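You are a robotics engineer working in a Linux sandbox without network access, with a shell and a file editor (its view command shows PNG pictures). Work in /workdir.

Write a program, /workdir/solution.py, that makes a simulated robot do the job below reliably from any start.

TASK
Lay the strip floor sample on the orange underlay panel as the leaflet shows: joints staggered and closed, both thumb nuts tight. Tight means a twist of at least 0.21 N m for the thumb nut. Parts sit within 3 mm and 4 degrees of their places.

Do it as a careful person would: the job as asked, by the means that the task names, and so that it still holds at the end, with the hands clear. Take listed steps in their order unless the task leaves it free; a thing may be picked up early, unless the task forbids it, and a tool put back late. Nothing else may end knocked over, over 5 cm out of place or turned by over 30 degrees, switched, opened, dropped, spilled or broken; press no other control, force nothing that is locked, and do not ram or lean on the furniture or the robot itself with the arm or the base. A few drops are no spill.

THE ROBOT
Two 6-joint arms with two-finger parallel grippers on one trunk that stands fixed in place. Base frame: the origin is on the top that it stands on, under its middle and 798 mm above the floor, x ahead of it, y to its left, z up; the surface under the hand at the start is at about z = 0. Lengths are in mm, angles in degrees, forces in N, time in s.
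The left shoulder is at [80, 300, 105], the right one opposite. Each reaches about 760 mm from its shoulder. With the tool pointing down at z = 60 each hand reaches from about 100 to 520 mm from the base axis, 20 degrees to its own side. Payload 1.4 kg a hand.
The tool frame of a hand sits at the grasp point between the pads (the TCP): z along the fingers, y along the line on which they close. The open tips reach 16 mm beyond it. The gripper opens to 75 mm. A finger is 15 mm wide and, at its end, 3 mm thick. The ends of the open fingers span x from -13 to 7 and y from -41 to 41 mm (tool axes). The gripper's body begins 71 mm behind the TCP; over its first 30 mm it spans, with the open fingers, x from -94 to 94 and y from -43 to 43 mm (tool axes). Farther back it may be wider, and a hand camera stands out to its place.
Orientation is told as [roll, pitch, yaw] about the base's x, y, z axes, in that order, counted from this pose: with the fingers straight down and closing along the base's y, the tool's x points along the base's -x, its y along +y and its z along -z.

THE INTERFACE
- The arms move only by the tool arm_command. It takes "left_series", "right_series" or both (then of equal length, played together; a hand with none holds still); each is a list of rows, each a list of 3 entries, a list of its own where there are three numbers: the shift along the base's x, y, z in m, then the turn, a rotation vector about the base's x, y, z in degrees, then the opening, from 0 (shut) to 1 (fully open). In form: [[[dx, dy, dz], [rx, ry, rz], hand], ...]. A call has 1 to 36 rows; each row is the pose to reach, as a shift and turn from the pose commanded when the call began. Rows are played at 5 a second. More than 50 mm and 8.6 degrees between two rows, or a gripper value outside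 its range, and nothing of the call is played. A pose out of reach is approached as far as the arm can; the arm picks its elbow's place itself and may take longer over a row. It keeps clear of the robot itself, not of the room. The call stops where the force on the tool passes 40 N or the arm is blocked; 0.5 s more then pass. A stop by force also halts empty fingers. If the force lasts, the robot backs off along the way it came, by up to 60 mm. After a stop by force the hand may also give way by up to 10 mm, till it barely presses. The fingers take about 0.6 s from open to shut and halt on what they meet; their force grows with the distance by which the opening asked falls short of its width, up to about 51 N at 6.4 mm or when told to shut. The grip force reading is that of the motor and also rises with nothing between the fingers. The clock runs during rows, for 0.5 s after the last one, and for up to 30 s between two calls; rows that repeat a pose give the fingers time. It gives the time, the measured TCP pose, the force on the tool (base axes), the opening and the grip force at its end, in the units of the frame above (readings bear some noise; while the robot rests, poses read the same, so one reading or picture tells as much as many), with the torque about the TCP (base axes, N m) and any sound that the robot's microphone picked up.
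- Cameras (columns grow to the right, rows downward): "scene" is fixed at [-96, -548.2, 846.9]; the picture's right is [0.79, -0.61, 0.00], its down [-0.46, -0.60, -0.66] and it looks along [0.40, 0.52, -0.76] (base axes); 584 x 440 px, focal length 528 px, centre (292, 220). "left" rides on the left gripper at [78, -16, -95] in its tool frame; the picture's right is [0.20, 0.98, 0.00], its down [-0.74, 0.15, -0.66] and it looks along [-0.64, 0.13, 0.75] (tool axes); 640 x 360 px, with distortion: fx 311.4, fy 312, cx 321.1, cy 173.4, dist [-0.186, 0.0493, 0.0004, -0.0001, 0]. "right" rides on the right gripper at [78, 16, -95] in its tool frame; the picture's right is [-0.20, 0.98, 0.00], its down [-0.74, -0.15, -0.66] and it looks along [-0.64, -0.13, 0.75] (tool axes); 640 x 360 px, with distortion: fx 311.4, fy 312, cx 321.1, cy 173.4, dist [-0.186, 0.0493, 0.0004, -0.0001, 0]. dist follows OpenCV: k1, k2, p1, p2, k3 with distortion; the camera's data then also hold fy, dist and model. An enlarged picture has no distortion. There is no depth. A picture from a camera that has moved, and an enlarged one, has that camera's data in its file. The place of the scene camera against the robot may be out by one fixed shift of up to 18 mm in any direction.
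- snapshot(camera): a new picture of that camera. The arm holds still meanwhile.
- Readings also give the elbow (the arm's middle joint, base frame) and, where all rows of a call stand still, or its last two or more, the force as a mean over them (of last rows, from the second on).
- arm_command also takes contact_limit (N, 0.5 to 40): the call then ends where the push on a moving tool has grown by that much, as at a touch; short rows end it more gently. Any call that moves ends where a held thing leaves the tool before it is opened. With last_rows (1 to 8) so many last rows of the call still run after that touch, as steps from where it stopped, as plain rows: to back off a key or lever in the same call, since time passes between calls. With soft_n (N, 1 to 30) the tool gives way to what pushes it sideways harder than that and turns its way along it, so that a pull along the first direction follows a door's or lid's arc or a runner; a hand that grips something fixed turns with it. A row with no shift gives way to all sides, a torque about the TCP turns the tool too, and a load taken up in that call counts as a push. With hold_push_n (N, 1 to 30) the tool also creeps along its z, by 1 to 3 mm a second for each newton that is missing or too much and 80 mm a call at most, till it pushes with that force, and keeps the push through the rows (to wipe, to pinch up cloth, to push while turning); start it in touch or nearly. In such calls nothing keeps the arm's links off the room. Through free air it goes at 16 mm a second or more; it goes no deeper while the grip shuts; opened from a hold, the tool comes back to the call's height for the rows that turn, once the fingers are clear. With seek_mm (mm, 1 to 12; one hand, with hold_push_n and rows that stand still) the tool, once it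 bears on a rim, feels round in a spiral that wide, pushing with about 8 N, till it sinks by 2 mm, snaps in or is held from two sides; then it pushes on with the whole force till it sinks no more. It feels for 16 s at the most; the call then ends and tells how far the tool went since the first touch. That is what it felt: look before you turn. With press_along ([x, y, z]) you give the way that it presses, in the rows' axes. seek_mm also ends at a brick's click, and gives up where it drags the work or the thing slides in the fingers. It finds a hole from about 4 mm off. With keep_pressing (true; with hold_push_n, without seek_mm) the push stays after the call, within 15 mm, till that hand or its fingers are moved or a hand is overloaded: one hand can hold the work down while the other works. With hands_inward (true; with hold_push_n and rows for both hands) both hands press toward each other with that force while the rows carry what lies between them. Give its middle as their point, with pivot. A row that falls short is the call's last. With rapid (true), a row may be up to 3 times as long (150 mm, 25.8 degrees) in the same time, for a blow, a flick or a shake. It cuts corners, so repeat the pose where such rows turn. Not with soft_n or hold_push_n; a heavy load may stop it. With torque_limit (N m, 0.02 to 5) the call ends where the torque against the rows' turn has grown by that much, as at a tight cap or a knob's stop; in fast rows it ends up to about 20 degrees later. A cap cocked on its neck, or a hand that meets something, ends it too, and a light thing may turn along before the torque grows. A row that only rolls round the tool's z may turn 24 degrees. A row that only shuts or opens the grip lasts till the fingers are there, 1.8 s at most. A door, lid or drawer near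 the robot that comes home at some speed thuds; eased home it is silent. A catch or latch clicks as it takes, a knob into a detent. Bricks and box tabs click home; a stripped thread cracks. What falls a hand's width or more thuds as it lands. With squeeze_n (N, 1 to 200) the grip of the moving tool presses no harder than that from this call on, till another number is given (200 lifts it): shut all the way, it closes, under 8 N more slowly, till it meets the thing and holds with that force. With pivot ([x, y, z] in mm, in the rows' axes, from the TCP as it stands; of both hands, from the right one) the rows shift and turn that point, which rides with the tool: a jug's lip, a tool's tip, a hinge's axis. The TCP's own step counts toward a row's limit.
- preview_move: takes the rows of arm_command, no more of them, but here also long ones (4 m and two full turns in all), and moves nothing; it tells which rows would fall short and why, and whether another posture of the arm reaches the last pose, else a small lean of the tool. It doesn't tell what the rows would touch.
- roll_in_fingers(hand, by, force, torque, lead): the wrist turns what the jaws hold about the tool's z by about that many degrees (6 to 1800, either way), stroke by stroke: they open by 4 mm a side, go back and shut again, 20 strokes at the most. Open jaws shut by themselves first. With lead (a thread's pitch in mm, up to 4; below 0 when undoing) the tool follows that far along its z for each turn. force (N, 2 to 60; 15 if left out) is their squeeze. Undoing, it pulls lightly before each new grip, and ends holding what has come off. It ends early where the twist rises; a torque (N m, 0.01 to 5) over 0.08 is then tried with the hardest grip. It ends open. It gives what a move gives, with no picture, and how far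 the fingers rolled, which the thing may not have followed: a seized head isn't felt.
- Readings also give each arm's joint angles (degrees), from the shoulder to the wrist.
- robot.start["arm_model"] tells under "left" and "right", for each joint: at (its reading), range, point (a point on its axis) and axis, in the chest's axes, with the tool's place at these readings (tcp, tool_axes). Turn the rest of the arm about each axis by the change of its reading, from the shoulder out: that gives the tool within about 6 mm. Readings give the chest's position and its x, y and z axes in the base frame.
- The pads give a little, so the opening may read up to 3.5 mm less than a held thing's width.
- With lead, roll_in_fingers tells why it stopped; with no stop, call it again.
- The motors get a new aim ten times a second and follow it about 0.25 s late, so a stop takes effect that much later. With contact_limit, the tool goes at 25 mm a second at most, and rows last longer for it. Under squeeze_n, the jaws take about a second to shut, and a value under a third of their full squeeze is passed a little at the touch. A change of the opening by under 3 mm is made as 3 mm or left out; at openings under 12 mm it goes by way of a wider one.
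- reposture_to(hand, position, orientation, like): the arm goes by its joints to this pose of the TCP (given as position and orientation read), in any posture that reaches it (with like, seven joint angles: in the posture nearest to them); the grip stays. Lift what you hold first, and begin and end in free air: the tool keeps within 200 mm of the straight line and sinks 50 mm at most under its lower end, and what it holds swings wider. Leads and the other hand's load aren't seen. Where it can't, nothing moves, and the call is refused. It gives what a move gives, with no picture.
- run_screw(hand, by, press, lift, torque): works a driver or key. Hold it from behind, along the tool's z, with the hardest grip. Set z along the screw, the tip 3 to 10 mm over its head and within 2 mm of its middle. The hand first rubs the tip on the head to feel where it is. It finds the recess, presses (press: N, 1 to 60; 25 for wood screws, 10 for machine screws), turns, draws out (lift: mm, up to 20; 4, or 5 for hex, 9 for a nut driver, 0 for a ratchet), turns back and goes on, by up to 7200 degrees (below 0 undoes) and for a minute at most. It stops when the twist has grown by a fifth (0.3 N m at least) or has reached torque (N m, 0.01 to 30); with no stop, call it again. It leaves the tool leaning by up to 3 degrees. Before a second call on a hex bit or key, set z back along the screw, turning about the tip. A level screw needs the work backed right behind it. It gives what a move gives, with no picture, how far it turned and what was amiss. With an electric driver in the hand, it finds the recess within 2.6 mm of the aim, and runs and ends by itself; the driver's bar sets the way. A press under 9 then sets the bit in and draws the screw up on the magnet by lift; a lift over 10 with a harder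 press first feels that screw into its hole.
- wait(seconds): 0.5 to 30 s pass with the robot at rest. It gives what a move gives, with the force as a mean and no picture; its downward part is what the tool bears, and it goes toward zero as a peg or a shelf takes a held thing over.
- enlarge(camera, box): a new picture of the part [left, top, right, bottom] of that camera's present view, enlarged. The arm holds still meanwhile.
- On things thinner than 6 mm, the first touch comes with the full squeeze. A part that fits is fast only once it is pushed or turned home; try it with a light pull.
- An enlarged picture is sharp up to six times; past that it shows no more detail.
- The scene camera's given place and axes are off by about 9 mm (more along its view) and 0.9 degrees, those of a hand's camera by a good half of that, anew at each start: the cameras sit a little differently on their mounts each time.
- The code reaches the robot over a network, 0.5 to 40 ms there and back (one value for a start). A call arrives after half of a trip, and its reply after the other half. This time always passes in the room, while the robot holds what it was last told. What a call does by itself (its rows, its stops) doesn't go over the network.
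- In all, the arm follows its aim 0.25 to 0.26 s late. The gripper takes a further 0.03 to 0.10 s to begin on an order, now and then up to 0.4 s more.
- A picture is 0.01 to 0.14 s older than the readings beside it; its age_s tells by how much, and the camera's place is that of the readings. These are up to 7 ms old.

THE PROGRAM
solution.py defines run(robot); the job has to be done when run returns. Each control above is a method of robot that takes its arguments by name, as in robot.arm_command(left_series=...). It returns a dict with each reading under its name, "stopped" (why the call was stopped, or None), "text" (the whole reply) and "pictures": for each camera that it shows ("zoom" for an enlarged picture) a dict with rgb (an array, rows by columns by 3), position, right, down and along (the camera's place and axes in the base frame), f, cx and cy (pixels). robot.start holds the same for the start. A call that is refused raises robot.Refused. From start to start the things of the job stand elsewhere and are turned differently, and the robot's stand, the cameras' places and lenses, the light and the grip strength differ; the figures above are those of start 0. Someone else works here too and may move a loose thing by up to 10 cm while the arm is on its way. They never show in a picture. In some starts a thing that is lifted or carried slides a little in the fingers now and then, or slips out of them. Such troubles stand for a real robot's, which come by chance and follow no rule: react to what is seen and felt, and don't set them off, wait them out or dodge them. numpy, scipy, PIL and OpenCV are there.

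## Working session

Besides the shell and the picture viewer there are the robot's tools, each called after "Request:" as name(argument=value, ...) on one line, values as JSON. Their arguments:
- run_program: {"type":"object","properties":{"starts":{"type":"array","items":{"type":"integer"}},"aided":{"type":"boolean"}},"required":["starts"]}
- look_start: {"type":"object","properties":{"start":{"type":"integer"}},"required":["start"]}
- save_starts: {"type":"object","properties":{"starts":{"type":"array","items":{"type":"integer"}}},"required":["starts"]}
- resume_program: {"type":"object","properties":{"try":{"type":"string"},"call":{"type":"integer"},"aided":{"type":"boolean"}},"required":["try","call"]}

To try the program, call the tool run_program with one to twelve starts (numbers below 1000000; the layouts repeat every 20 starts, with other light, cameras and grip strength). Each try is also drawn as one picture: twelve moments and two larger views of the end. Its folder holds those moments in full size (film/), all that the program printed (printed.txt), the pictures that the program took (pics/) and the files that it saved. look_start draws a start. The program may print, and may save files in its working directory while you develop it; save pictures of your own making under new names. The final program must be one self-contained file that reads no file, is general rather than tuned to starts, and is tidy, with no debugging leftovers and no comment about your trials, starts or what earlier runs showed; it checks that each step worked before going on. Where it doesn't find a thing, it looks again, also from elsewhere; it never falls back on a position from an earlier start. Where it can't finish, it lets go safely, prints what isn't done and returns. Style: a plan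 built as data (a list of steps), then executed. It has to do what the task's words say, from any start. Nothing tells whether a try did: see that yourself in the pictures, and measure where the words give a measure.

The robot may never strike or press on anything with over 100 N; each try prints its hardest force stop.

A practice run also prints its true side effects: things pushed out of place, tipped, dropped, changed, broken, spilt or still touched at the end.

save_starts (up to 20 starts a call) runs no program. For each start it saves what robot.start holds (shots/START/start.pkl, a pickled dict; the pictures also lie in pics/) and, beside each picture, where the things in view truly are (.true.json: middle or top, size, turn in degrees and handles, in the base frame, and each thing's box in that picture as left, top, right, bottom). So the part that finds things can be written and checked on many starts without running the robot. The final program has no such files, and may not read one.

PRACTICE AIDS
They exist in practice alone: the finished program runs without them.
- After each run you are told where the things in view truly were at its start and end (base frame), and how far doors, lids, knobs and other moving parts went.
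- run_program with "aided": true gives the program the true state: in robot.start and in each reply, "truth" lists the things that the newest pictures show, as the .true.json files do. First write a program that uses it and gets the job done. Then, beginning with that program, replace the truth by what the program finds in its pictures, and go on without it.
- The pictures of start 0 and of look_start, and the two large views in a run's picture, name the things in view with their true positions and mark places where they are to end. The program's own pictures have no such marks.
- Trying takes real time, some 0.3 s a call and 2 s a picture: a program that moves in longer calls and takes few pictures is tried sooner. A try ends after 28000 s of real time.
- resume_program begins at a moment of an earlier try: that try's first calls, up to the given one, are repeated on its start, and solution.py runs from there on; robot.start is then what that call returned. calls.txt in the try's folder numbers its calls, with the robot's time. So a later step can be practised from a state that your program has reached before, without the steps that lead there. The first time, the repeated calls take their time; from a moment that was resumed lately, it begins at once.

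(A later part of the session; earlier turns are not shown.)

```bash
cd /workdir; wc -l src/*.py; cat src/s1*.py src/s2*.py
```

```text
   121 src/s1_geom.py
   165 src/s2_shapes.py
   316 src/s3_vision.py
   255 src/s4_arm.py
   450 src/s5_cell.py
   264 src/s6_find.py
   270 src/s7_grips.py
   333 src/s8_skills.py
   309 src/s9_job.py
  2483 total
"""Lays the strip floor sample: eight strips, the skirting, the threshold bar and two thumb nuts.

The hand cameras find the panel, which then serves as the target that calibrates both arms.
Every part is found by fitting its edges to pictures, is measured again in the hand, and is
looked at once more where it ends. Lengths are in mm and angles in degrees; a pose is a 4 x 4
matrix, and most functions take whole arrays of poses.
"""
import collections
import itertools

import cv2
import numpy as np
from scipy.optimize import linprog
from scipy.spatial.transform import Rotation


class Trouble(Exception):
    """A step did not work; it may be tried again."""


# ---------------------------------------------------------------- poses

RAD = np.pi / 180
X, Y, Z = 0, 1, 2


def spin(axis, angle):
    """The turn about one coordinate axis."""
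    angle = np.asarray(angle, float) * RAD
    i, j = (axis + 1) % 3, (axis + 2) % 3
    pose = np.zeros(angle.shape + (4, 4))
    pose[..., axis, axis] = pose[..., 3, 3] = 1
    pose[..., i, i] = pose[..., j, j] = np.cos(angle)
    pose[..., j, i] = np.sin(angle)
    pose[..., i, j] = -pose[..., j, i]
    return pose


def shift(x=0, y=0, z=0):
    place = np.stack(np.broadcast_arrays(x, y, z), -1)
    pose = np.tile(np.eye(4), place.shape[:-1] + (1, 1))
    pose[..., :3, 3] = place
    return pose


def twist(step):
    """The pose for a shift and a rotation vector, six numbers in all."""
    step = np.array(step, float)
    pose = shift(step[..., 0], step[..., 1], step[..., 2])
    turn = Rotation.from_rotvec(step[..., 3:].reshape(-1, 3) * RAD).as_matrix()
    pose[..., :3, :3] = turn.reshape(step.shape[:-1] + (3, 3))
    return pose


def untwist(pose):
    turn = Rotation.from_matrix(pose[..., :3, :3].reshape(-1, 3, 3)).as_rotvec() / RAD
    return np.concatenate([pose[..., :3, 3], turn.reshape(pose.shape[:-2] + (3,))], -1)


def inv(pose):
    back = np.zeros_like(pose)
    back[..., :3, :3] = np.swapaxes(pose[..., :3, :3], -1, -2)
    back[..., :3, 3:] = -back[..., :3, :3] @ pose[..., :3, 3:]
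    back[..., 3, 3] = 1
    return back


def apply(pose, points):
    """A point or a list of points, carried by each pose."""
    points = np.asarray(points, float)
    origin = pose[..., :3, 3] if points.ndim == 1 else pose[..., None, :3, 3]
    return points @ np.swapaxes(pose[..., :3, :3], -1, -2) + origin


def flat(x, y, z, yaw):
    """A level pose."""
    return shift(x, y, z) @ spin(Z, yaw)


def yaw_of(pose):
    return np.arctan2(pose[..., 1, 0], pose[..., 0, 0]) / RAD


def tilt_of(pose):
    return np.arccos(np.clip(pose[..., 2, 2], -1, 1)) / RAD


def levelled(pose, z):
    return flat(pose[0, 3], pose[1, 3], z, yaw_of(pose))


def norm(vectors):
    return np.linalg.norm(vectors, axis=-1)


def unit(vectors):
    return vectors / np.maximum(norm(vectors), 1e-9)[..., None]


def between(start, end):
    """The shift and the turn, both in the outer axes, that lead from one pose to another."""
    step = untwist(end @ inv(start))
    step[..., :3] = end[..., :3, 3] - start[..., :3, 3]
    return step


def stepped(pose, step):
    """The pose after a shift and a turn about its own origin, both in the outer axes."""
    step = np.asarray(step, float)
    after = twist(step) @ pose
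    after[..., :3, 3] = pose[..., :3, 3] + step[..., :3]
    return after


def grid(*axes):
    """All combinations of the given values, one column for each list."""
    return np.stack(np.meshgrid(*axes, indexing="ij"), -1).reshape(-1, len(axes)).astype(float)


def spaced(low, high, gap):
    return np.linspace(low, high, int(np.ceil(abs(high - low) / gap)) + 1)
# ---------------------------------------------------------------- the things of the job
# The panel's frame lies under its middle, with y toward its wall. A part's frame lies under its
# middle too, with the same axes as the panel once the part is laid.

BOARD_TOP = 9.0
UNDERLAY, RAIL_TOP, WALL_TOP, STUD_TOP, DOWEL_TOP = 22.2, 30.5, 40.6, 50.0, 54.0
RAIL_X, WALL_Y = 121.0, 105.6
STUD_X, STUD_Y, DOWEL_X, DOWEL_Y = 90.0, -100.7, 80.0, 114.4
STRIP_HEIGHT, ROW_PITCH, NUT_HEIGHT = 18.0, 45.0, 14.0


class Shape:
    """A rigid model: points on edges for fitting, faces that hide, and boxes to keep clear of."""

    def __init__(self, name, gap):
        self.name, self.gap = name, gap
        self.edges, self.faces, self.boxes = [], [], []

    def edge(self, start, end, normal, other_normal, outline_only=False):
        self.edges.append((start, end, normal, other_normal, outline_only))

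    def prism(self, profile, low, high, axis=X, round_=False, ends=(True, True), skip=()):
        """An anticlockwise profile drawn out along an axis; skip lists corners that don't show."""
        def place(point, along):
            return np.roll([along, point[0], point[1]], axis).astype(float)

        profile = np.array(profile, float)
        sides = np.roll(profile, -1, 0) - profile
        normals = [place(unit(np.array([side[1], -side[0]])), 0) for side in sides]
        forward = place((0, 0), 1)
        for i, (corner, side) in enumerate(zip(profile, sides)):
            if i not in skip:
                self.edge(place(corner, low), place(corner, high), normals[i - 1], normals[i], round_)
            for shown, along, normal in zip(ends, (low, high), (-forward, forward)):
                if shown:
                    self.edge(place(corner, along), place(corner + side, along), normals[i], normal)
            self.faces.append((place(corner, low), place(side, 0), forward * (high - low)))
        return self

    def rod(self, x, y, radius, low, high, sides=12, **options):
        angles = (np.arange(sides) + 0.5) * 2 * np.pi / sides
        profile = np.c_[x + radius * np.cos(angles), y + radius * np.sin(angles)]
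        return self.prism(profile, low, high, Z, True, **options)

    def ring(self, x, y, radius, z, sides=12):
        """The rim of a hole or of a pin's end."""
        angles = np.arange(sides + 1) * 2 * np.pi / sides
        points = np.c_[x + radius * np.cos(angles), y + radius * np.sin(angles), np.full(sides + 1, z)]
        for start, end in zip(points, points[1:]):
            self.edge(start, end, (0, 0, 1), (0, 0, 1))
        return self

    def box(self, xs, ys, zs):
        self.boxes.append(grid(xs, ys, zs))
        return self

    def done(self):
        start, end, first, second, outline_only = (np.array(column) for column in zip(*self.edges))
        counts = np.maximum(1, np.round(norm(end - start) / self.gap)).astype(int)
        edge = np.repeat(np.arange(len(counts)), counts)
        share = np.concatenate([(np.arange(count) + 0.5) / count for count in counts])
        self.points = start[edge] + (end - start)[edge] * share[:, None]
        self.steps = ((end - start) / counts[:, None])[edge]
        self.normals = np.stack([first[edge], second[edge]]).astype(float)
        self.outline_only = outline_only[edge]
        self.faces = np.array(self.faces)
        corners = np.concatenate(self.boxes)
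        self.low, self.high = corners.min(0), corners.max(0)
        self.corners = grid(*zip(self.low, self.high))
        self.centre = (self.low + self.high) / 2
        self.radius = norm(self.high - self.centre)
        return self


def panel_shape():
    shape = Shape("panel", 7)
    x, y = 131.0, 127.5
    shape.prism([(-y, 0), (y, 0), (y, UNDERLAY), (-y, UNDERLAY)], -x, x)
    shape.edges = [edge for edge in shape.edges if min(edge[0][Z], edge[1][Z]) < 1]
    shape.edge((-RAIL_X, -y, UNDERLAY), (RAIL_X, -y, UNDERLAY), (0, 0, 1), (0, -1, 0))
    shape.edge((-RAIL_X, -y, 18), (RAIL_X, -y, 18), (0, -1, 0), (0, -1, 0))
    shape.prism([(WALL_Y, UNDERLAY), (y, UNDERLAY), (y, WALL_TOP), (WALL_Y, WALL_TOP)], -x, x, skip=[1])
    shape.edges = [edge for edge in shape.edges
                   if not (edge[0][Z] == edge[1][Z] == UNDERLAY and edge[0][X] == edge[1][X])]
    shape.box((-x, x), (-y, y), (0, UNDERLAY)).box((-x, x), (WALL_Y, y), (0, WALL_TOP))
    for side in (-1, 1):
        a, b = sorted((side * (RAIL_X + 0.3), side * x))
        shape.prism([(UNDERLAY, a), (RAIL_TOP, a), (RAIL_TOP, b), (UNDERLAY, b)], -y, WALL_Y, Y,
                    ends=(True, False), skip=[3 if side > 0 else 0])
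        shape.box((a, b), (-y, y), (0, RAIL_TOP))
        for px, py, radius, foot, top in ((side * STUD_X, STUD_Y, 4, STUD_TOP - 11, STUD_TOP),
                                          (side * DOWEL_X, DOWEL_Y, 3, WALL_TOP, DOWEL_TOP)):
            shape.rod(px, py, radius, foot, top - 1.4, ends=(False, False)).ring(px, py, radius - 1.2, top, 8)
            shape.box((px - radius, px + radius), (py - radius, py + radius), (0, top))
    return shape.done()


def strip_shape(name, length):
    x = length / 2
    profile = [(-20, 0), (25, 0), (25, 5.8), (19, 5.8), (19, 12.2), (25, 12.2), (25, 18), (-20, 18),
               (-20, 11.6), (-25, 11.3), (-25, 6.7), (-20, 6.4)]
    shape = Shape(name, 6).prism(profile, -x, x)
    return shape.box((-x, x), (-20, 25), (0, 18)).box((-x, x), (-25, -20), (6.4, 11.6)).done()


def skirting_shape():
    profile = [(-11, 0), (11, 0), (11, 50), (3, 50), (-1, 44), (-8, 41), (-11, 36.2)]
    return Shape("skirting", 7).prism(profile, -120, 120).box((-120, 120), (-11, 11), (0, 50)).done()


def threshold_shape():
    profile = [(-24.5, 0), (19, 0), (19, 12.8), (24.5, 12.8), (24.5, 18), (-14.2, 18), (-24.5, 10.2)]
    shape = Shape("threshold bar", 7).prism(profile, -120, 120)
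    shape.ring(-STUD_X, 0, 4.75, 18).ring(STUD_X, 0, 4.75, 18)
    return shape.box((-120, 120), (-24.5, 24.5), (0, 18)).done()


def nut_shape():
    shape = Shape("thumb nut", 4).rod(0, 0, 14.8, 5, NUT_HEIGHT, 24).rod(0, 0, 8, 0, 5, 16, ends=(True, False))
    return shape.ring(0, 0, 4.25, NUT_HEIGHT).box((-15, 15), (-15, 15), (0, NUT_HEIGHT)).done()


def stud_shape():
    """The end of a stud that stands out of the threshold bar, with its frame on top."""
    shape = Shape("stud", 2).rod(0, 0, 4, -9.5, -1.3, 16, ends=(False, False)).ring(0, 0, 2.9, 0)
    return shape.ring(0, 0, 4.75, -9.8, 16).box((-4, 4), (-4, 4), (-10, 0)).done()


def board_shape():
    profile = [(-190, 0), (190, 0), (190, BOARD_TOP), (-190, BOARD_TOP)]
    shape = Shape("board", 14).prism(profile, -380, 380, skip=[0, 1])
    return shape.box((-380, 380), (-190, 190), (0, BOARD_TOP)).done()


def leaflet_shape():
    """The leaflet in its own plane: the frame lies on its lower edge, with y up along its face."""
    shape = Shape("leaflet", 12).prism([(0, -1), (288, -1), (288, 0), (0, 0)], -210, 210, skip=[0, 1])
    return shape.box((-210, 210), (0, 288), (-1, 0)).done()


PANEL, BOARD, LEAFLET = panel_shape(), board_shape(), leaflet_shape()
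LONG, SHORT = strip_shape("long strip", 145), strip_shape("short strip", 95)
SKIRTING, THRESHOLD, NUT, STUD = skirting_shape(), threshold_shape(), nut_shape(), stud_shape()
LEAFLET_SLOPE = 67.0


class Thing:
    """A shape at a pose, with how well the pictures bore that pose out."""

    def __init__(self, shape, pose, score=0.0):
        self.shape, self.pose, self.score = shape, pose, score

    @property
    def centre(self):
        return apply(self.pose, self.shape.centre)

    @property
    def corners(self):
        return apply(self.pose, self.shape.corners)

    @property
    def faces(self):
        faces = self.shape.faces @ self.pose[:3, :3].T
        faces[:, 0] += self.pose[:3, 3]
        return faces
```

```bash
cd /workdir; cat src/s4*.py
```

```text
# ---------------------------------------------------------------- arms

FULL_OPENING = 75.0
LOWEST_JOINTS = np.array([-148, -88, 22, -88, -88, -118.0])
HIGHEST_JOINTS = np.array([148, 118, 150, 88, 88, 118.0])
FINGERS_DOWN = spin(Y, 180)
# Link masses (kg) and their places, from the upper arm outward.
MASSES = [(1.5, (0, 0, 132)), (1.0, (120, 0, 55)), (0.45, (60, 0, 0)), (0.4, (20, 0, 0)), (0.8, (70, 0, -15))]
# What the readings leave out, as usual values and standard deviations: the joints' offsets, the
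# camera's mount, the arm's foot, and the give of the joints in degrees per N m.
USUAL_ERRORS = np.array([0] * 12 + [0, 0, 0, 0, -1, 0] + [0, 0, 0, 0.25, 0.45, 0])
ERROR_SPREAD = np.array([2, 1.2, 1.2, 3, 2.5, 3] + [3.5, 3.5, 5.5, 0.35, 0.35, 0.35] + [4, 4, 4, 0.4, 0.5, 0.3]
                        + [0.01, 0.07, 0.1, 0.15, 0.15, 0.2])
# A dying shake of the joints, which leaves each in the middle of its friction's dead band.
SHAKE = np.outer((-1.0) ** np.arange(9) * np.linspace(1, 0, 9), (0.3, 0.5, -0.7, 0.6, 0.4, 0.4))
# A finger's sections: z, the x of its back edge, and its thickness.
FINGER = np.array([(-71, -60, 14), (-56, -60, 27), (-22, -38, 12), (-2, -24, 5), (9, -13, 3.6), (16, -5, 3)])
FINGER_FRONT = 7.0


def finger_points(low, high, gap):
    """Points on the faces of the finger on the +y side, with its pad at y = 0."""
    rows = []
    for z in spaced(low, high, gap):
        back, thickness = (np.interp(z, FINGER[:, 0], FINGER[:, column]) for column in (1, 2))
        rows.append(grid(spaced(back, FINGER_FRONT, gap), (0, thickness), [z]))
    return np.concatenate(rows)


def both_fingers(points, opening):
    points = points + (0, opening / 2, 0)
    return np.r_[points, points * (1, -1, 1)]


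def joined(postures):
    """Finely spaced joint angles that lead through the postures."""
    pieces = [np.linspace(a, b, int(np.abs(b - a).max() / 1.5) + 2)[1:] for a, b in zip(postures, postures[1:])]
    return np.concatenate([postures[:1]] + pieces)


FINGER_ENDS, FINGER_ROOTS = finger_points(-22, 16, 3.8), finger_points(-71, -28, 11)
GRIPPER_BODY = np.r_[grid(spaced(-94, 94, 13), spaced(-43, 43, 13), [-71]),
                     grid(spaced(-94, 100, 25), (-58, 58), (-101, -125)),
                     grid((-94, 100), spaced(-58, 58, 25), (-101, -125))]
BALL = unit(grid((-1, 0, 1), (-1, 0, 1), (-1, 0, 1))) * 50


class Arm:
    """One arm: its geometry, the errors of its readings, and the calls that move it."""

    def __init__(self, robot, name):
        self.robot, self.name = robot, name
        self.side = 1 if name == "left" else -1
        self.foot = shift(60, 300 * self.side, 0)
        self.mount = shift(78, -16 * self.side, -95) @ spin(Z, 90 - 11.7 * self.side) @ spin(X, -41.03)
        self.errors, self.calibrated = USUAL_ERRORS, False
        self.drift = np.eye(4)
        self.load, self.grip_width = None, 0.0
        self.opening = FULL_OPENING
        self.take_note(robot.start)
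        self.aim, self.trim = self.q, 0

    def links(self, q):
        """The frames of the six joints and of the tool, as the readings count them."""
        offsets = [self.foot @ shift(z=105), shift(20), shift(z=264) @ spin(Y, -90), shift(245, 0, 60), shift(74),
                   np.eye(4)]
        frames = [np.eye(4)]
        for offset, axis, angle in zip(offsets, (Z, Y, Y, Y, Z, X), np.moveaxis(q, -1, 0)):
            frames.append(frames[-1] @ offset @ spin(axis, angle))
        return frames[1:] + [frames[-1] @ shift(166.3, 0, -44) @ spin(Y, 90)]

    def read_pose(self, q):
        return self.links(q)[-1]

    def read_joints(self, pose):
        """The joint angles for a tool pose as it is read; far beyond the limits if out of reach."""
        wrist = apply(pose, (-44, 0, -166.3)) - apply(self.foot, (0, 0, 105))
        azimuth = np.arctan2(wrist[..., Y], wrist[..., X])
        hand = spin(Z, -azimuth / RAD) @ pose @ spin(Y, -90)
        pitch = np.arctan2(-hand[..., 2, 0], hand[..., 0, 0])
        out = np.hypot(wrist[..., X], wrist[..., Y]) - 20 - 74 * np.cos(pitch)
        up = wrist[..., Z] + 74 * np.sin(pitch)
        upper, fore, span = 264, np.hypot(245, 60), np.hypot(out, up)
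        cosine = (upper ** 2 + span ** 2 - fore ** 2) / (2 * upper * span)
        shoulder = np.arctan2(out, up) - np.arccos(np.clip(cosine, -1, 1))
        forearm = np.arctan2(60, 245) - np.arctan2(up - upper * np.cos(shoulder), out - upper * np.sin(shoulder))
        q = np.stack([azimuth, shoulder, forearm - shoulder + np.pi / 2, pitch - forearm,
                      np.arcsin(np.clip(hand[..., 1, 0], -1, 1)), np.arctan2(-hand[..., 1, 2], hand[..., 1, 1])], -1)
        return np.where(np.abs(cosine)[..., None] > 1, 999, q / RAD)

    def weights(self, q):
        """The torques of gravity on the joints, in N m."""
        frames = self.links(q)
        moments = [mass * apply(frame, place) for frame, (mass, place) in zip(frames[1:], MASSES)]
        torques = [np.zeros(np.shape(q)[:-1])]
        for j, axis in enumerate((Y, Y, Y, Z, X)):
            frame = frames[j + 1]
            lever = sum(moments[j:]) - sum(mass for mass, _ in MASSES[j:]) * frame[..., :3, 3]
            torques.append((lever[..., X] * frame[..., Y, axis] - lever[..., Y] * frame[..., X, axis]) * 9.81e-3)
        return np.stack(torques, -1)

    def tool(self, q, errors=None):
        """Where the tool truly is at these readings; drift is what the last close look added."""
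        errors = self.errors if errors is None else errors
        true_joints = q + errors[..., :6] + errors[..., 18:] * self.weights(q)
        return self.drift @ self.foot @ twist(errors[..., 12:18]) @ inv(self.foot) @ self.read_pose(true_joints)

    def camera_in_tool(self, errors=None):
        return self.mount @ twist((self.errors if errors is None else errors)[..., 6:12])

    def camera(self, q, errors=None):
        return self.tool(q, errors) @ self.camera_in_tool(errors)

    def joints(self, pose):
        """The readings at which the tool truly has this pose."""
        foot = self.drift @ self.foot @ twist(self.errors[12:18]) @ inv(self.foot)
        q = self.read_joints(inv(foot) @ pose) - self.errors[:6]
        return q - self.errors[18:] * self.weights(q)

    def leeway(self, q):
        """The least distance of a joint from its limit."""
        true = q + self.errors[:6]
        return np.minimum(np.minimum(q, true + 2) - LOWEST_JOINTS, HIGHEST_JOINTS - np.maximum(q, true - 2)).min(-1)

    def raised(self, q, height):
        """Joint angles that lift the tool by that much, leaning it as little as its reach allows."""
        pose, lean = self.tool(q), np.array([0, 3, 6, 10, 15, 20, 27, 35, -5, -10, -20])
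        axis = (np.sin(q[0] * RAD), -np.cos(q[0] * RAD), 0)
        options = self.joints(stepped(pose, np.c_[np.tile((0, 0, height), (len(lean), 1)), lean[:, None] * axis]))
        usable = self.leeway(options) > min(3, self.leeway(q) - 0.5)
        return options[usable.argmax()] if usable.any() else q

    def bones(self, q):
        """The middles of balls that together hold the arm and its hand."""
        frames = self.links(q + self.errors[:6])
        spots = [(1, [(0, 0, 60), (0, 0, 160)]), (2, [(0, 0, 0), (80, 0, 50), (160, 0, 60)]), (3, [(0, 0, 0)]),
                 (4, [(0, 0, 0)]), (6, [(-44, 0, -110), (10, 0, -105), (60, 0, -105), (-15, 0, -35)])]
        return np.concatenate([apply(frames[link], places) for link, places in spots], -2)

    def limbs(self, q):
        """Points round the arm from its elbow to its hand."""
        points = self.bones(q)[..., 3:8, None, :] + BALL[::2]
        return points.reshape(np.shape(q)[:-1] + (points.shape[-3] * points.shape[-2], 3))

    def hand_hulls(self):
        """The convex pieces of the fingers and of their slide, in the tool's frame."""
        pieces = [finger_points(low, high, 100) for low, high in zip(FINGER[:-1, 0], FINGER[1:, 0])]
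        hulls = [half for piece in pieces for half in np.split(both_fingers(piece, self.width), 2)]
        return hulls + [grid((-70, -5), (y, y + 22), (-56, -101)) for y in np.arange(-66, 66, 22)]

    def load_hulls(self):
        if not self.load:
            return []
        low, high = self.load.shape.low, self.load.shape.high
        cuts = spaced(low[X], high[X], 20)
        return [apply(self.load.pose, grid(xs, *zip(low[1:], high[1:]))) for xs in zip(cuts, cuts[1:])]

    def blinds(self, with_load=True):
        """The pieces of the hand and of its load that its own camera sees, in that camera's frame."""
        return [apply(inv(self.camera_in_tool()), hull) for hull in self.hand_hulls() + with_load * self.load_hulls()]

    # -- calls

    def take_note(self, reply):
        roll, pitch, yaw = reply[self.name + "_orientation"]
        pose = shift(*reply[self.name + "_position"]) @ spin(Z, yaw) @ spin(Y, pitch) @ spin(X, roll) @ FINGERS_DOWN
        self.q = self.read_joints(pose)
        self.width = reply[self.name + "_width"]
        self.reply = reply

    @property
    def pose(self):
        return self.tool(self.q)

    def play(self, joints, openings=None, **options):
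        """Sends the arm through rows of joint angles, and tells what stopped it, if anything."""
        openings = np.broadcast_to(self.opening if openings is None else openings, len(joints))
        for first in range(0, len(joints), 36):
            batch = joints[first:first + 36]
            steps = between(self.read_pose(self.aim), self.read_pose(batch))
            rows = [[(step[:3] / 1000).tolist(), step[3:].tolist(), float(opening / FULL_OPENING)]
                    for step, opening in zip(steps, openings[first:])]
            self.take_note(self.robot.arm_command(**{self.name + "_series": rows}, **options))
            self.aim, self.trim = (self.q, 0) if self.reply["stopped"] else (batch[-1], self.trim)
            dev.motion(self, batch, options)  #dev
            if self.load and self.width < self.grip_width - 6:
                name, self.load = self.load.shape.name, None
                raise Trouble("the %s slipped out of the fingers" % name)
            if self.reply["stopped"]:
                return self.reply["stopped"]
        return None

    def rows(self, path, speed, turn_rate=40.0):
        """Rows that go along finely spaced joint angles at a speed in mm/s."""
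        poses = self.read_pose(path)
        steps = between(poses[:-1], poses[1:])
        rows = np.r_[0, np.cumsum(np.maximum(norm(steps[:, :3]) / speed, norm(steps[:, 3:]) / turn_rate)) * 5]
        marks = np.linspace(0, rows[-1], int(rows[-1]) + 2)[1:]
        return np.stack([np.interp(marks, rows, column) for column in path.T], -1)

    def follow(self, *legs, speed=220.0, ending=np.zeros((0, 6))):
        """Goes along paths of joint angles, with a pause between them, and then through offsets from the end."""
        rows = np.array([self.aim])
        for leg in legs:
            rows = np.r_[rows, self.rows(np.r_[rows[-1:], leg], speed), leg[-1:]]
        stopped = self.play(np.r_[rows[1:-1], rows[-1] + ending])
        if stopped:
            raise Trouble("the %s arm was stopped: %s" % (self.name, stopped))

    def line(self, start, goal):
        """The joint angles on the straight way between two true poses."""
        step = between(start, goal)
        shares = np.linspace(0, 1, int(max(norm(step[:3]) / 3, norm(step[3:]) / 2)) + 2)
        path = self.joints(stepped(start, shares[:, None] * step))
        if self.leeway(path).min() < min(-1, self.leeway(self.q) - 1):
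            raise Trouble("the way is out of the %s arm's reach" % self.name)
        return path

    def glide(self, goal, speed=70.0, shake=0.0):
        """Takes the tool straight to a true pose, and returns by how much it misses it."""
        self.follow(self.line(self.pose, goal)[1:], speed=speed, ending=SHAKE * shake if shake else SHAKE[-1:])
        dev.say('   glide', self.name, between(self.pose, goal), self.reply[self.name + '_wrist_force'])  #dev
        return between(self.pose, goal)

    def settle(self, goal, tolerance=0.5, speed=70.0):
        """Glides to a true pose in free air and trims the motors' aim by the miss, which it returns."""
        miss = self.glide(goal, speed, 1)
        for last in (False, False, False, True):
            if norm(miss[:3]) > 6:
                break
            self.aim, self.trim = (self.aim + self.q) / 2, self.trim + (self.aim - self.q) / 2
            if last or norm(miss[:3]) < tolerance:
                break
            self.follow([self.joints(goal)], speed=speed, ending=SHAKE)
            miss = between(self.pose, goal)
            dev.say('   settle', self.name, miss)  #dev
        return miss

    def untrim(self):
        self.aim, self.trim = self.aim + self.trim, 0

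    def lift(self, height):
        self.follow(joined([self.q, self.raised(self.q, height)]), speed=90)

    def jaws(self, opening, **options):
        self.opening = min(opening, FULL_OPENING)
        self.play(np.tile(self.aim, (2, 1)), **options)

    def anchor(self, q):
        """Goes to joint angles by a call that names the pose outright, so that the aim is known."""
        pose = self.read_pose(q)
        angles = Rotation.from_matrix((pose @ inv(FINGERS_DOWN))[:3, :3]).as_euler("xyz", degrees=True)
        self.take_note(self.robot.reposture_to(hand=self.name, position=pose[:3, 3].tolist(),
                                               orientation=angles.tolist()))
        self.aim, self.trim = q, 0
```

```bash
cd /workdir; cat src/s5*.py
```

```text
# ---------------------------------------------------------------- the work place

class Ground:
    """The height of whatever stands on the table, in cells of a millimetre."""

    LOW, HIGH = np.array([-150, -850]), np.array([850, 850])
    XS, YS = np.arange(LOW[0], HIGH[0])[:, None], np.arange(LOW[1], HIGH[1])[None]

    def __init__(self, things, bare=False, least=0):
        """Unless the ground is bare, what lies away from the things of the job is taken to be tall."""
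        heights = np.zeros(self.HIGH - self.LOW, np.float32)
        if not bare:
            self.assume(heights, things)
        for thing in things:
            for box in thing.shape.boxes:
                self.draw(heights, apply(thing.pose, box), thing.pose[:3, :3])
        self.maps = {0: np.maximum(heights, least)}

    def assume(self, heights, things):
        known = {thing.shape: thing for thing in things}
        heights[:] = 55
        for thing in things:
            margin = {BOARD: (120, 100, 0), LEAFLET: 0}.get(thing.shape, 45)
            outline = apply(thing.pose, grid(*zip(thing.shape.low - margin, thing.shape.high + margin)))
            cv2.fillConvexPoly(heights, cv2.convexHull(np.array([self.cell(point) for point in outline])), 0)
        if LEAFLET not in known:
            foot = known[BOARD].pose[X, 3] + 205 if BOARD in known else 530
            np.maximum(heights, np.clip((self.XS - foot) * 2.3, 0, 280), out=heights, casting="unsafe")
        heights[np.hypot(self.XS - 60, np.abs(self.YS) - 300) < 40] = 170
        heights[np.hypot(self.XS, self.YS) < 55] = 1000

    def cell(self, point):
        return tuple(int(v) for v in np.round(point[:2] - self.LOW)[::-1])

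    def draw(self, heights, corners, axes):
        low = np.clip(np.floor(corners[:, :2].min(0)).astype(int) - self.LOW, 0, heights.shape)
        high = np.clip(np.ceil(corners[:, :2].max(0)).astype(int) + 1 - self.LOW, 0, heights.shape)
        patch = heights[low[0]:high[0], low[1]:high[1]]
        if not patch.size:
            return
        inside = np.zeros(patch.shape, np.uint8)
        outline = np.round(corners[:, :2] - self.LOW - low)[:, ::-1].astype(np.int32)
        cv2.fillConvexPoly(inside, cv2.convexHull(outline), 1)
        xs, ys = self.XS[low[0]:high[0]], self.YS[:, low[1]:high[1]]
        top = np.full(patch.shape, corners[:, Z].max())
        for normal in np.r_[axes.T, -axes.T]:
            if normal[Z] > 0.2:
                top = np.minimum(top, ((corners @ normal).max() - normal[X] * xs - normal[Y] * ys) / normal[Z])
        np.maximum(patch, top * inside, out=patch)

    def heights(self, points, margin=0):
        """The height of the tallest thing within the margin of each point."""
        if margin not in self.maps:
            square = round(margin * 0.41)
            grown = cv2.dilate(self.maps[0], np.ones((2 * square + 1,) * 2, np.uint8))
            cross = cv2.getStructuringElement(cv2.MORPH_CROSS, (3, 3))
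            self.maps[margin] = cv2.dilate(grown, cross, iterations=margin - square)
        at = np.clip(points[..., :2] - self.LOW + 0.5, 0, self.HIGH - self.LOW - 1).astype(np.int32)
        return self.maps[margin][at[..., 0], at[..., 1]]

    def room(self, points, margin):
        """The least height of a list of points over everything that lies within the margin."""
        return (points[..., Z] - self.heights(points, margin)).min(-1)


class Cell:
    """The robot and what is known about the table before it."""

    HIGH_POSTURE = np.array([-8, 88, 62.0])

    def __init__(self, robot):
        self.robot, self.mishaps = robot, (Trouble, robot.Refused, np.linalg.LinAlgError)
        self.arms = [Arm(robot, "left"), Arm(robot, "right")]
        self.panel = self.board = self.leaflet = None
        self.parts, self.laid, self.disproved = [], [], []
        self.sure, self.setbacks = False, 0
        self.random = np.random.default_rng(0)
        self.chart = None

    def other(self, arm):
        return self.arms[arm is self.arms[0]]

    def fixtures(self):
        return [thing for thing in (self.panel, self.board, self.leaflet) if thing]

    def things(self):
        return self.fixtures() + self.parts + self.laid

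    def all_but(self, part):
        return [thing for thing in self.things() if thing is not part]

    def bare_ground(self):
        """The height map of what loose parts may lie on."""
        return Ground([self.panel, self.board] + self.laid, bare=True)

    def ground(self):
        """The height map as things stand now; while their places are in doubt, all of it is tall."""
        key = self.sure, np.round([thing.pose for thing in self.things()], 1).tobytes()
        if self.chart is None or self.chart[0] != key:
            self.chart = key, Ground(self.things(), least=0 if self.sure else 90)
        return self.chart[1]

    def ground_without(self, part, more=()):
        """The height map with the part lifted off, and with more things."""
        sunk = Thing(part.shape, shift(z=-200) @ part.pose)
        return Ground([sunk if thing is part else thing for thing in self.things()] + list(more))

    def on_panel(self, part):
        return np.abs(apply(inv(self.panel.pose), part.centre)[:2]).max() < 128

    def give_up(self, part, reason):
        """Takes a part off the list of those whose places are known."""
        self.parts.remove(part)
        self.disproved.append(part)
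        raise Trouble(reason % part.shape.name)

    def move_panel(self, pose):
        """Takes note of where the panel is, with all that lies on it."""
        change = levelled(pose, BOARD_TOP) @ inv(self.panel.pose)
        riding = [part for part in self.parts if self.on_panel(part)]
        for thing in [self.panel] + self.laid + riding:
            thing.pose = change @ thing.pose

    # -- moving

    def headroom(self, arm, q, margin=18):
        """How high the arm, its hand and what it holds stay over everything near."""
        points = np.r_[both_fingers(np.r_[FINGER_ENDS[::9], FINGER_ROOTS[::3]], arm.width), GRIPPER_BODY[::2]]
        if arm.load:
            shape = arm.load.shape
            outline = grid(*(spaced(low, high, 20) for low, high in zip(shape.low, shape.high)))
            points = np.r_[points, apply(arm.load.pose, outline)]
        return self.ground().room(np.concatenate([apply(arm.tool(q), points), arm.limbs(q)], -2), margin)

    def gap(self, arm, q, other_q=None):
        """How far the arm keeps from the other one."""
        other = self.other(arm)
        theirs = other.bones(other.q if other_q is None else other_q)
        return norm(arm.bones(q)[..., None, :] - theirs[..., None, :, :]).min((-1, -2)) - 125

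    def ascents(self, arm, q):
        """The ways straight up from a posture that touch nothing, each longer than the one before."""
        steps = [q] + [arm.raised(q, height) for height in (15, 30, 50, 75, 105, 140)]
        least = min(self.headroom(arm, q, 4), 12) - 3
        ways = (joined(steps[:count + 1]) for count in range(len(steps)))
        return list(itertools.takewhile(lambda way: self.headroom(arm, way, 1).min() > least, ways))

    def route(self, arm, start, goal):
        """The legs of a way from start to goal: straight up, across over everything, and down; or None."""
        ascents = [self.ascents(arm, q) for q in (start, goal)]
        high = [np.r_[q[0], self.HIGH_POSTURE, q[4:]] for q in (start, goal)]
        drawn_in = [np.r_[np.clip(q[0], -40, 40), self.HIGH_POSTURE + (-15, 0, 10), 0, q[5]] for q in (start, goal)]
        least_gap = min(0, self.gap(arm, np.array([start, goal])).min() - 3)
        for margin, wanted in ((18, 24), (9, 18), (5, 12)):
            ups, downs = ([way for way in ways if self.headroom(arm, way[-1], margin) > wanted] for ways in ascents)
            pairs = sorted(itertools.product(ups, downs), key=lambda pair: len(pair[0]) ** 2 + len(pair[1]) ** 2)
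            for stops in ([], high[:1], high[1:], high, drawn_in[:1], drawn_in[1:], drawn_in):
                for up, down in pairs[:6] + pairs[6::4]:
                    across = joined([up[-1]] + stops + [down[-1]])
                    if (self.headroom(arm, across, margin).min() > wanted
                            and self.gap(arm, np.r_[up, across, down]).min() > least_gap):
                        return [leg for leg in (up, across, down[::-1]) if len(leg) > 1]
        return None

    def travel(self, arm, goal, rest=1):
        """Takes the arm through free air to these joint angles, with the other arm out of its way."""
        self.park(self.other(arm))
        legs = self.route(arm, arm.q, goal)
        if legs is None:
            raise Trouble("no free way for the %s arm" % arm.name)
        arm.untrim()
        arm.follow(*legs, ending=np.zeros((rest, 6)))
        if norm(between(arm.read_pose(goal), arm.read_pose(arm.q))[:3]) > 30:
            raise Trouble("the %s arm didn't get through" % arm.name)

    def parking(self, arm):
        return np.r_[55 * arm.side, self.HIGH_POSTURE, 0, 0]

    def parked(self, arm):
        return np.abs(arm.q - self.parking(arm))[:4].max() < 5

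    def park(self, arm):
        if not self.parked(arm):
            arm.drift = np.eye(4)
            legs = self.route(arm, arm.q, np.r_[self.parking(arm)[:5], arm.q[5]])
            if legs is None:
                raise Trouble("the %s arm can't get out of the way" % arm.name)
            arm.untrim()
            arm.follow(*legs)

    # -- looking

    def look(self, arm, at_load=False):
        """A picture from the hand's camera."""
        view = View(self.robot.snapshot(camera=arm.name)["pictures"][arm.name], arm.camera(arm.q))
        view.arm, view.q = arm, arm.q
        view.cover(arm.blinds(not at_load), 2 if arm.calibrated else 6)
        return view

    def blank_view(self, arm):
        """A view that only serves to tell what the hand's camera would show."""
        view = View(self.robot.start["pictures"][arm.name], np.eye(4))
        view.cover(arm.blinds(), 3)
        return view

    def postures(self, arm, count):
        """Random safe postures in which the camera looks down on the table."""
        low, high = (-70, -30, 50, 35, -65, -112), (70, 45, 125, 84, 65, 112)
        q = self.random.uniform(low, high, (count, 6))
        camera = arm.camera(q)
        q = q[(camera[:, Z, Z] < -0.6) & (camera[:, Z, 3] > 200) & (camera[:, X, 3] > 130) & (arm.leeway(q) > 3)]
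        room = np.concatenate([self.headroom(arm, some) for some in np.array_split(q, 8)])
        return q[(room > 45) & (self.gap(arm, q, self.parking(self.other(arm))) > 30)]

    def viewpoints(self, arm, points, near, distance, unlike=()):
        """Safe postures, best first, not far from a given one, in which the camera shows the points steeply."""
        middle = points.mean(0)
        low, high = (-180, 0, 0.75, -180, -20, -15), (180, 58, 1.7, 180, 2, 15)
        azimuth, slant, away, roll, nod, glance = self.random.uniform(low, high, (9000, 6)).T
        cameras = (shift(*middle) @ spin(Z, azimuth) @ spin(Y, slant) @ shift(z=away * distance) @ FINGERS_DOWN
                   @ spin(Z, roll) @ spin(X, nod) @ spin(Y, glance))
        q = arm.joints(cameras @ inv(arm.camera_in_tool()))
        usable = arm.leeway(q) > 3
        usable[usable] = self.gap(arm, q[usable], self.parking(self.other(arm))) > 10
        q, eyes = q[usable], cameras[usable, :3, 3]
        cost = (12 * (1 - self.prospect(arm, q, points)[0].mean(1)) + (np.log(away[usable]) * 4) ** 2
                + 8 * np.maximum(0.88 - np.cos(slant[usable] * RAD), 0) + np.abs(q - near).max(1) / 60)
        for view in unlike:
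            cost += 2 * np.maximum(1 - norm(unit(eyes - middle) - unit(view.eye - middle)) / 0.5, 0)
        best = q[np.argsort(cost)[:200]]
        return best[self.headroom(arm, best) > 25]

    def prospect(self, arm, q, points):
        """Which points the camera would show from each posture, and how far away they would be."""
        view, local = self.blank_view(arm), apply(inv(arm.camera(q)), points)
        return view.shows(view.lens(local), 12), norm(local)

    def tour(self, arm, postures):
        """Gives a picture from each of the postures that can be got to, the nearest first."""
        pending = list(postures)
        while pending:
            q = pending.pop(int(np.argmin([np.abs(q - arm.q).max() for q in pending])))
            if self.route(arm, arm.q, q) is not None:
                self.travel(arm, q, rest=2)
                yield self.look(arm)

    def scan(self, arm, spots, count, earlier=()):
        """Takes that many pictures, chosen so that each spot is seen steeply and more than once."""
        self.park(self.other(arm))
        pool = self.postures(arm, 16000)
        shown, distance = self.prospect(arm, pool, spots)
        height = arm.camera(pool)[:, Z, 3:]
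        worth = shown * np.minimum(1, 330 / distance) * (height / distance) ** 2
        total, chosen = np.zeros(len(spots)), []
        for view in earlier:
            distance = norm(spots - view.eye)
            total += view.shows(view.pixels(spots)) * np.minimum(1, 330 / distance) * (view.eye[Z] / distance) ** 2
        for _ in range(count):
            best = int(np.argmax(np.sqrt(total + worth + 0.05).sum(1)))
            total, worth[best] = total + worth[best], 0
            chosen.append(pool[best])
        return list(self.tour(arm, chosen))


def spot_panel(view):
    """The panel as one picture shows it, found by its orange underlay, or None."""
    overhead = Overhead((120, -480), (680, 480), 5)
    colours, shown = overhead.picture(view, BOARD_TOP + UNDERLAY)
    red, green, blue = np.moveaxis(colours, -1, 0)
    orange = np.where(shown, red - green, 0)
    if shown.sum() < 1500:
        return None
    level = 0.72 * np.percentile(orange[shown], 96)
    merit = np.where(shown, np.clip((orange - level) / 15, -1, 1), 0)
    (mean, x, y, yaw), = overhead.peaks(lambda yaw: overhead.filled(merit, (240, 236), yaw), range(0, 90, 4))
    if mean < 0.3:
        return None
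    tries = []
    for quarter in range(4):
        panel = Thing(PANEL, flat(x, y, BOARD_TOP, yaw + 90 * quarter) @ shift(y=11))
        for spread in ((10, 10, 12, 3, 3, 2.5), (3, 3, 5, 1.5, 1.5, 0.7)):
            fit(panel, [view], spread)
        tries.append(panel)
    tries.sort(key=lambda panel: -panel.score)
    dev.say('spot', round(mean, 2), x, y, yaw, [(round(p.score, 2), p.seen) for p in tries])  #dev
    return tries[0] if tries[0].score > max(0.55, tries[1].score + 0.06) else None


Sighting = collections.namedtuple("Sighting", "view pose weight score")


class Calibration:
    """Finds the errors of both arms' readings, and the panel's pose, from pictures of the panel."""

    COUNT = len(ERROR_SPREAD)
    SPREAD = np.r_[ERROR_SPREAD, ERROR_SPREAD, 200, 200, 100]
    USUAL = np.r_[USUAL_ERRORS, USUAL_ERRORS, 0, 0, 0]
    UNMODELLED = np.diag(np.array([0.6, 0.6, 0.5, 0.15, 0.15, 0.1]) ** 2)

    def __init__(self, cell):
        self.cell, self.sightings = cell, []
        self.state, self.covariance = self.USUAL, np.diag(self.SPREAD ** 2)
        self.first_pose = None

    def panel_pose(self, state):
        return self.first_pose @ flat(state[..., -3], state[..., -2], 0, state[..., -1])

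    def expected(self, arm, q, state):
        """The panel's pose in the camera's frame."""
        first = self.COUNT * self.cell.arms.index(arm)
        return inv(arm.camera(q, state[..., first:first + self.COUNT])) @ self.panel_pose(state)

    def slopes(self, arm, q):
        """How the panel, as seen from each posture, would move in its own frame with the unknowns."""
        nudged = self.expected(arm, q[..., None, :], self.state + np.eye(len(self.state)) * 0.01)
        return np.swapaxes(untwist(inv(self.expected(arm, q, self.state))[..., None, :, :] @ nudged), -1, -2) * 100

    def add(self, view, panel):
        if self.first_pose is None:
            self.first_pose = levelled(panel.pose, BOARD_TOP)
        noise = 2 * np.linalg.inv(panel.information + np.eye(6) * 1e-3) + self.UNMODELLED
        new = Sighting(view, inv(view.pose) @ panel.pose, np.linalg.cholesky(np.linalg.inv(noise)).T, panel.score)
        self.sightings = [sighting for sighting in self.sightings if sighting.view is not view] + [new]
        self.solve()

    def misses(self, state):
        rows = []
        for arm in self.cell.arms:
            own = [(entry.view.q, entry.pose, entry.weight) for entry in self.sightings if entry.view.arm is arm]
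            if own:
                q, seen, weight = (np.array(column) for column in zip(*own))
                miss = untwist(inv(self.expected(arm, q, state[..., None, :])) @ seen)
                rows.append((weight @ miss[..., None])[..., 0])
        return np.concatenate(rows, -2)

    def solve(self):
        """Least squares in which a picture counts the less, the worse it agrees with the rest."""
        for number in range(5):
            miss = self.misses(self.state + np.r_[[0 * self.state], np.eye(len(self.state)) * 0.01])
            trust = 1 / np.sqrt(1 + (miss[0] ** 2).sum(-1, keepdims=True) / 25) if number > 1 else 1
            miss = (miss * trust).reshape(len(miss), -1)
            slope = (miss[1:] - miss[0]).T * 100
            self.covariance = np.linalg.inv(slope.T @ slope + np.diag(self.SPREAD ** -2.0))
            self.state = self.state - self.covariance @ (slope.T @ miss[0] + (self.state - self.USUAL) / self.SPREAD ** 2)
        for number, arm in enumerate(self.cell.arms):
            arm.errors = self.state[number * self.COUNT:(number + 1) * self.COUNT]
        self.cell.panel = Thing(PANEL, self.panel_pose(self.state))

    def knows(self, arm):
        return sum(sighting.view.arm is arm for sighting in self.sightings)

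    def learn(self, view):
        """Looks for the panel where it should be in the view, and learns from where it is."""
        view.pose = view.arm.camera(view.q)
        slope = self.slopes(view.arm, view.q)
        spread = 1.5 * slope @ self.covariance @ slope.T + 4 * self.UNMODELLED
        panel = fit(Thing(PANEL, self.cell.panel.pose), [view], spread, effort=1.5)
        if panel.seen > 110 and panel.score > 0.4:
            fit(panel, [view], (3, 3, 4, 0.9, 0.9, 0.6))
        dev.say('learn', view.arm.name, round(panel.score, 2), panel.seen, untwist(inv(self.cell.panel.pose) @ panel.pose))  #dev
        if panel.seen > 110 and panel.score > 0.62:
            self.add(view, panel)

    def weed(self):
        """Forgets the pictures that disagree with the rest."""
        self.sightings.sort(key=lambda sighting: self.cell.arms.index(sighting.view.arm))
        misses = (self.misses(self.state) ** 2).sum(-1)
        if misses.max() > 40 and len(misses) > 1:
            del self.sightings[int(misses.argmax())]
            self.solve()
            self.weed()

    def start(self, views):
        """Finds the panel in some of one arm's views, beginning with the view that most others bear out."""
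        for view in views:
            view.pose = view.arm.camera(view.q)
        found = [(spot_panel(view), view, view.pose) for view in views]
        found = sorted((entry for entry in found if entry[0]), key=lambda entry: -entry[0].score)
        if self.sightings:
            found = [entry for entry in found if abs(untwist(inv(self.cell.panel.pose) @ entry[0].pose)[5]) < 25]
        before, outcomes = (self.sightings, self.state, self.first_pose), []
        for panel, first, pose in found[:3]:
            self.sightings, self.state, self.first_pose = before
            first.pose = pose
            self.add(first, panel)
            for view in sorted(views, key=lambda view: norm(view.q - first.q))[1:]:
                self.learn(view)
            self.weed()
            merit = sum(sighting.score - 0.6 for sighting in self.sightings)
            outcomes.append((merit, self.sightings, self.state, self.first_pose))
        if outcomes:
            _, self.sightings, self.state, self.first_pose = max(outcomes, key=lambda outcome: outcome[0])
            self.solve()
        return bool(outcomes)

    def refine(self, arm, count):
        """Takes pictures of the panel from the postures that tell most, and returns them."""
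        cell, views = self.cell, []
        pool = cell.postures(arm, 16000)
        rim = grid((-125, 0, 125), (-125, 0, 120), [UNDERLAY])
        shown, distance = cell.prospect(arm, pool, apply(cell.panel.pose, rim))
        pool = pool[(shown.sum(1) >= 6) & (distance[:, 4] < 430)][:250]
        slopes, covariance, chosen = self.slopes(arm, pool), self.covariance, []
        for _ in range(min(count, len(pool))):
            totals = slopes @ covariance @ np.swapaxes(slopes, 1, 2) + 2 * self.UNMODELLED
            best = int(np.argmax(np.linalg.slogdet(totals)[1]))
            gain = covariance @ slopes[best].T
            covariance = covariance - gain @ np.linalg.solve(totals[best], gain.T)
            chosen.append(pool[best])
        for view in cell.tour(arm, chosen):
            self.learn(view)
            self.weed()
            views.append(view)
        return views


def calibrate(cell):
    """Finds the panel and calibrates both arms on it; returns the pictures taken on the way."""
    cell.panel = None
    for arm in cell.arms:
        arm.errors, arm.calibrated = USUAL_ERRORS, False
        arm.follow(joined([arm.q, np.r_[arm.q[0], cell.HIGH_POSTURE, arm.q[4:]]]))
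        arm.anchor(cell.parking(arm))
    calibration, views = Calibration(cell), []
    for arm in cell.arms:
        spots = grid(spaced(130, 680, 50), spaced(-150, 620, 50) * arm.side, [15])
        own = cell.scan(arm, spots, 6)
        views += own
        for _ in range(3):
            if calibration.start(own):
                break
            own = cell.scan(arm, grid(spaced(200, 560, 40), spaced(-300, 300, 40), [15]), 3)
            views += own
        else:
            raise Trouble("the %s camera doesn't find the panel" % arm.name)
        for count in (6, 3, 3):
            if count == 6 or calibration.knows(arm) < 7:
                views += calibration.refine(arm, count)
        if calibration.knows(arm) < 5:
            raise Trouble("the %s arm could not be calibrated" % arm.name)
        arm.calibrated = True
        cell.park(arm)
    for view in views:
        view.cover(view.arm.blinds(), 2)
        calibration.learn(view)
    calibration.weed()
    for view in views:
        view.pose = view.arm.camera(view.q)
    dev.say('misses', (calibration.misses(calibration.state) ** 2).sum(-1), calibration.state)  #dev
    return views
```

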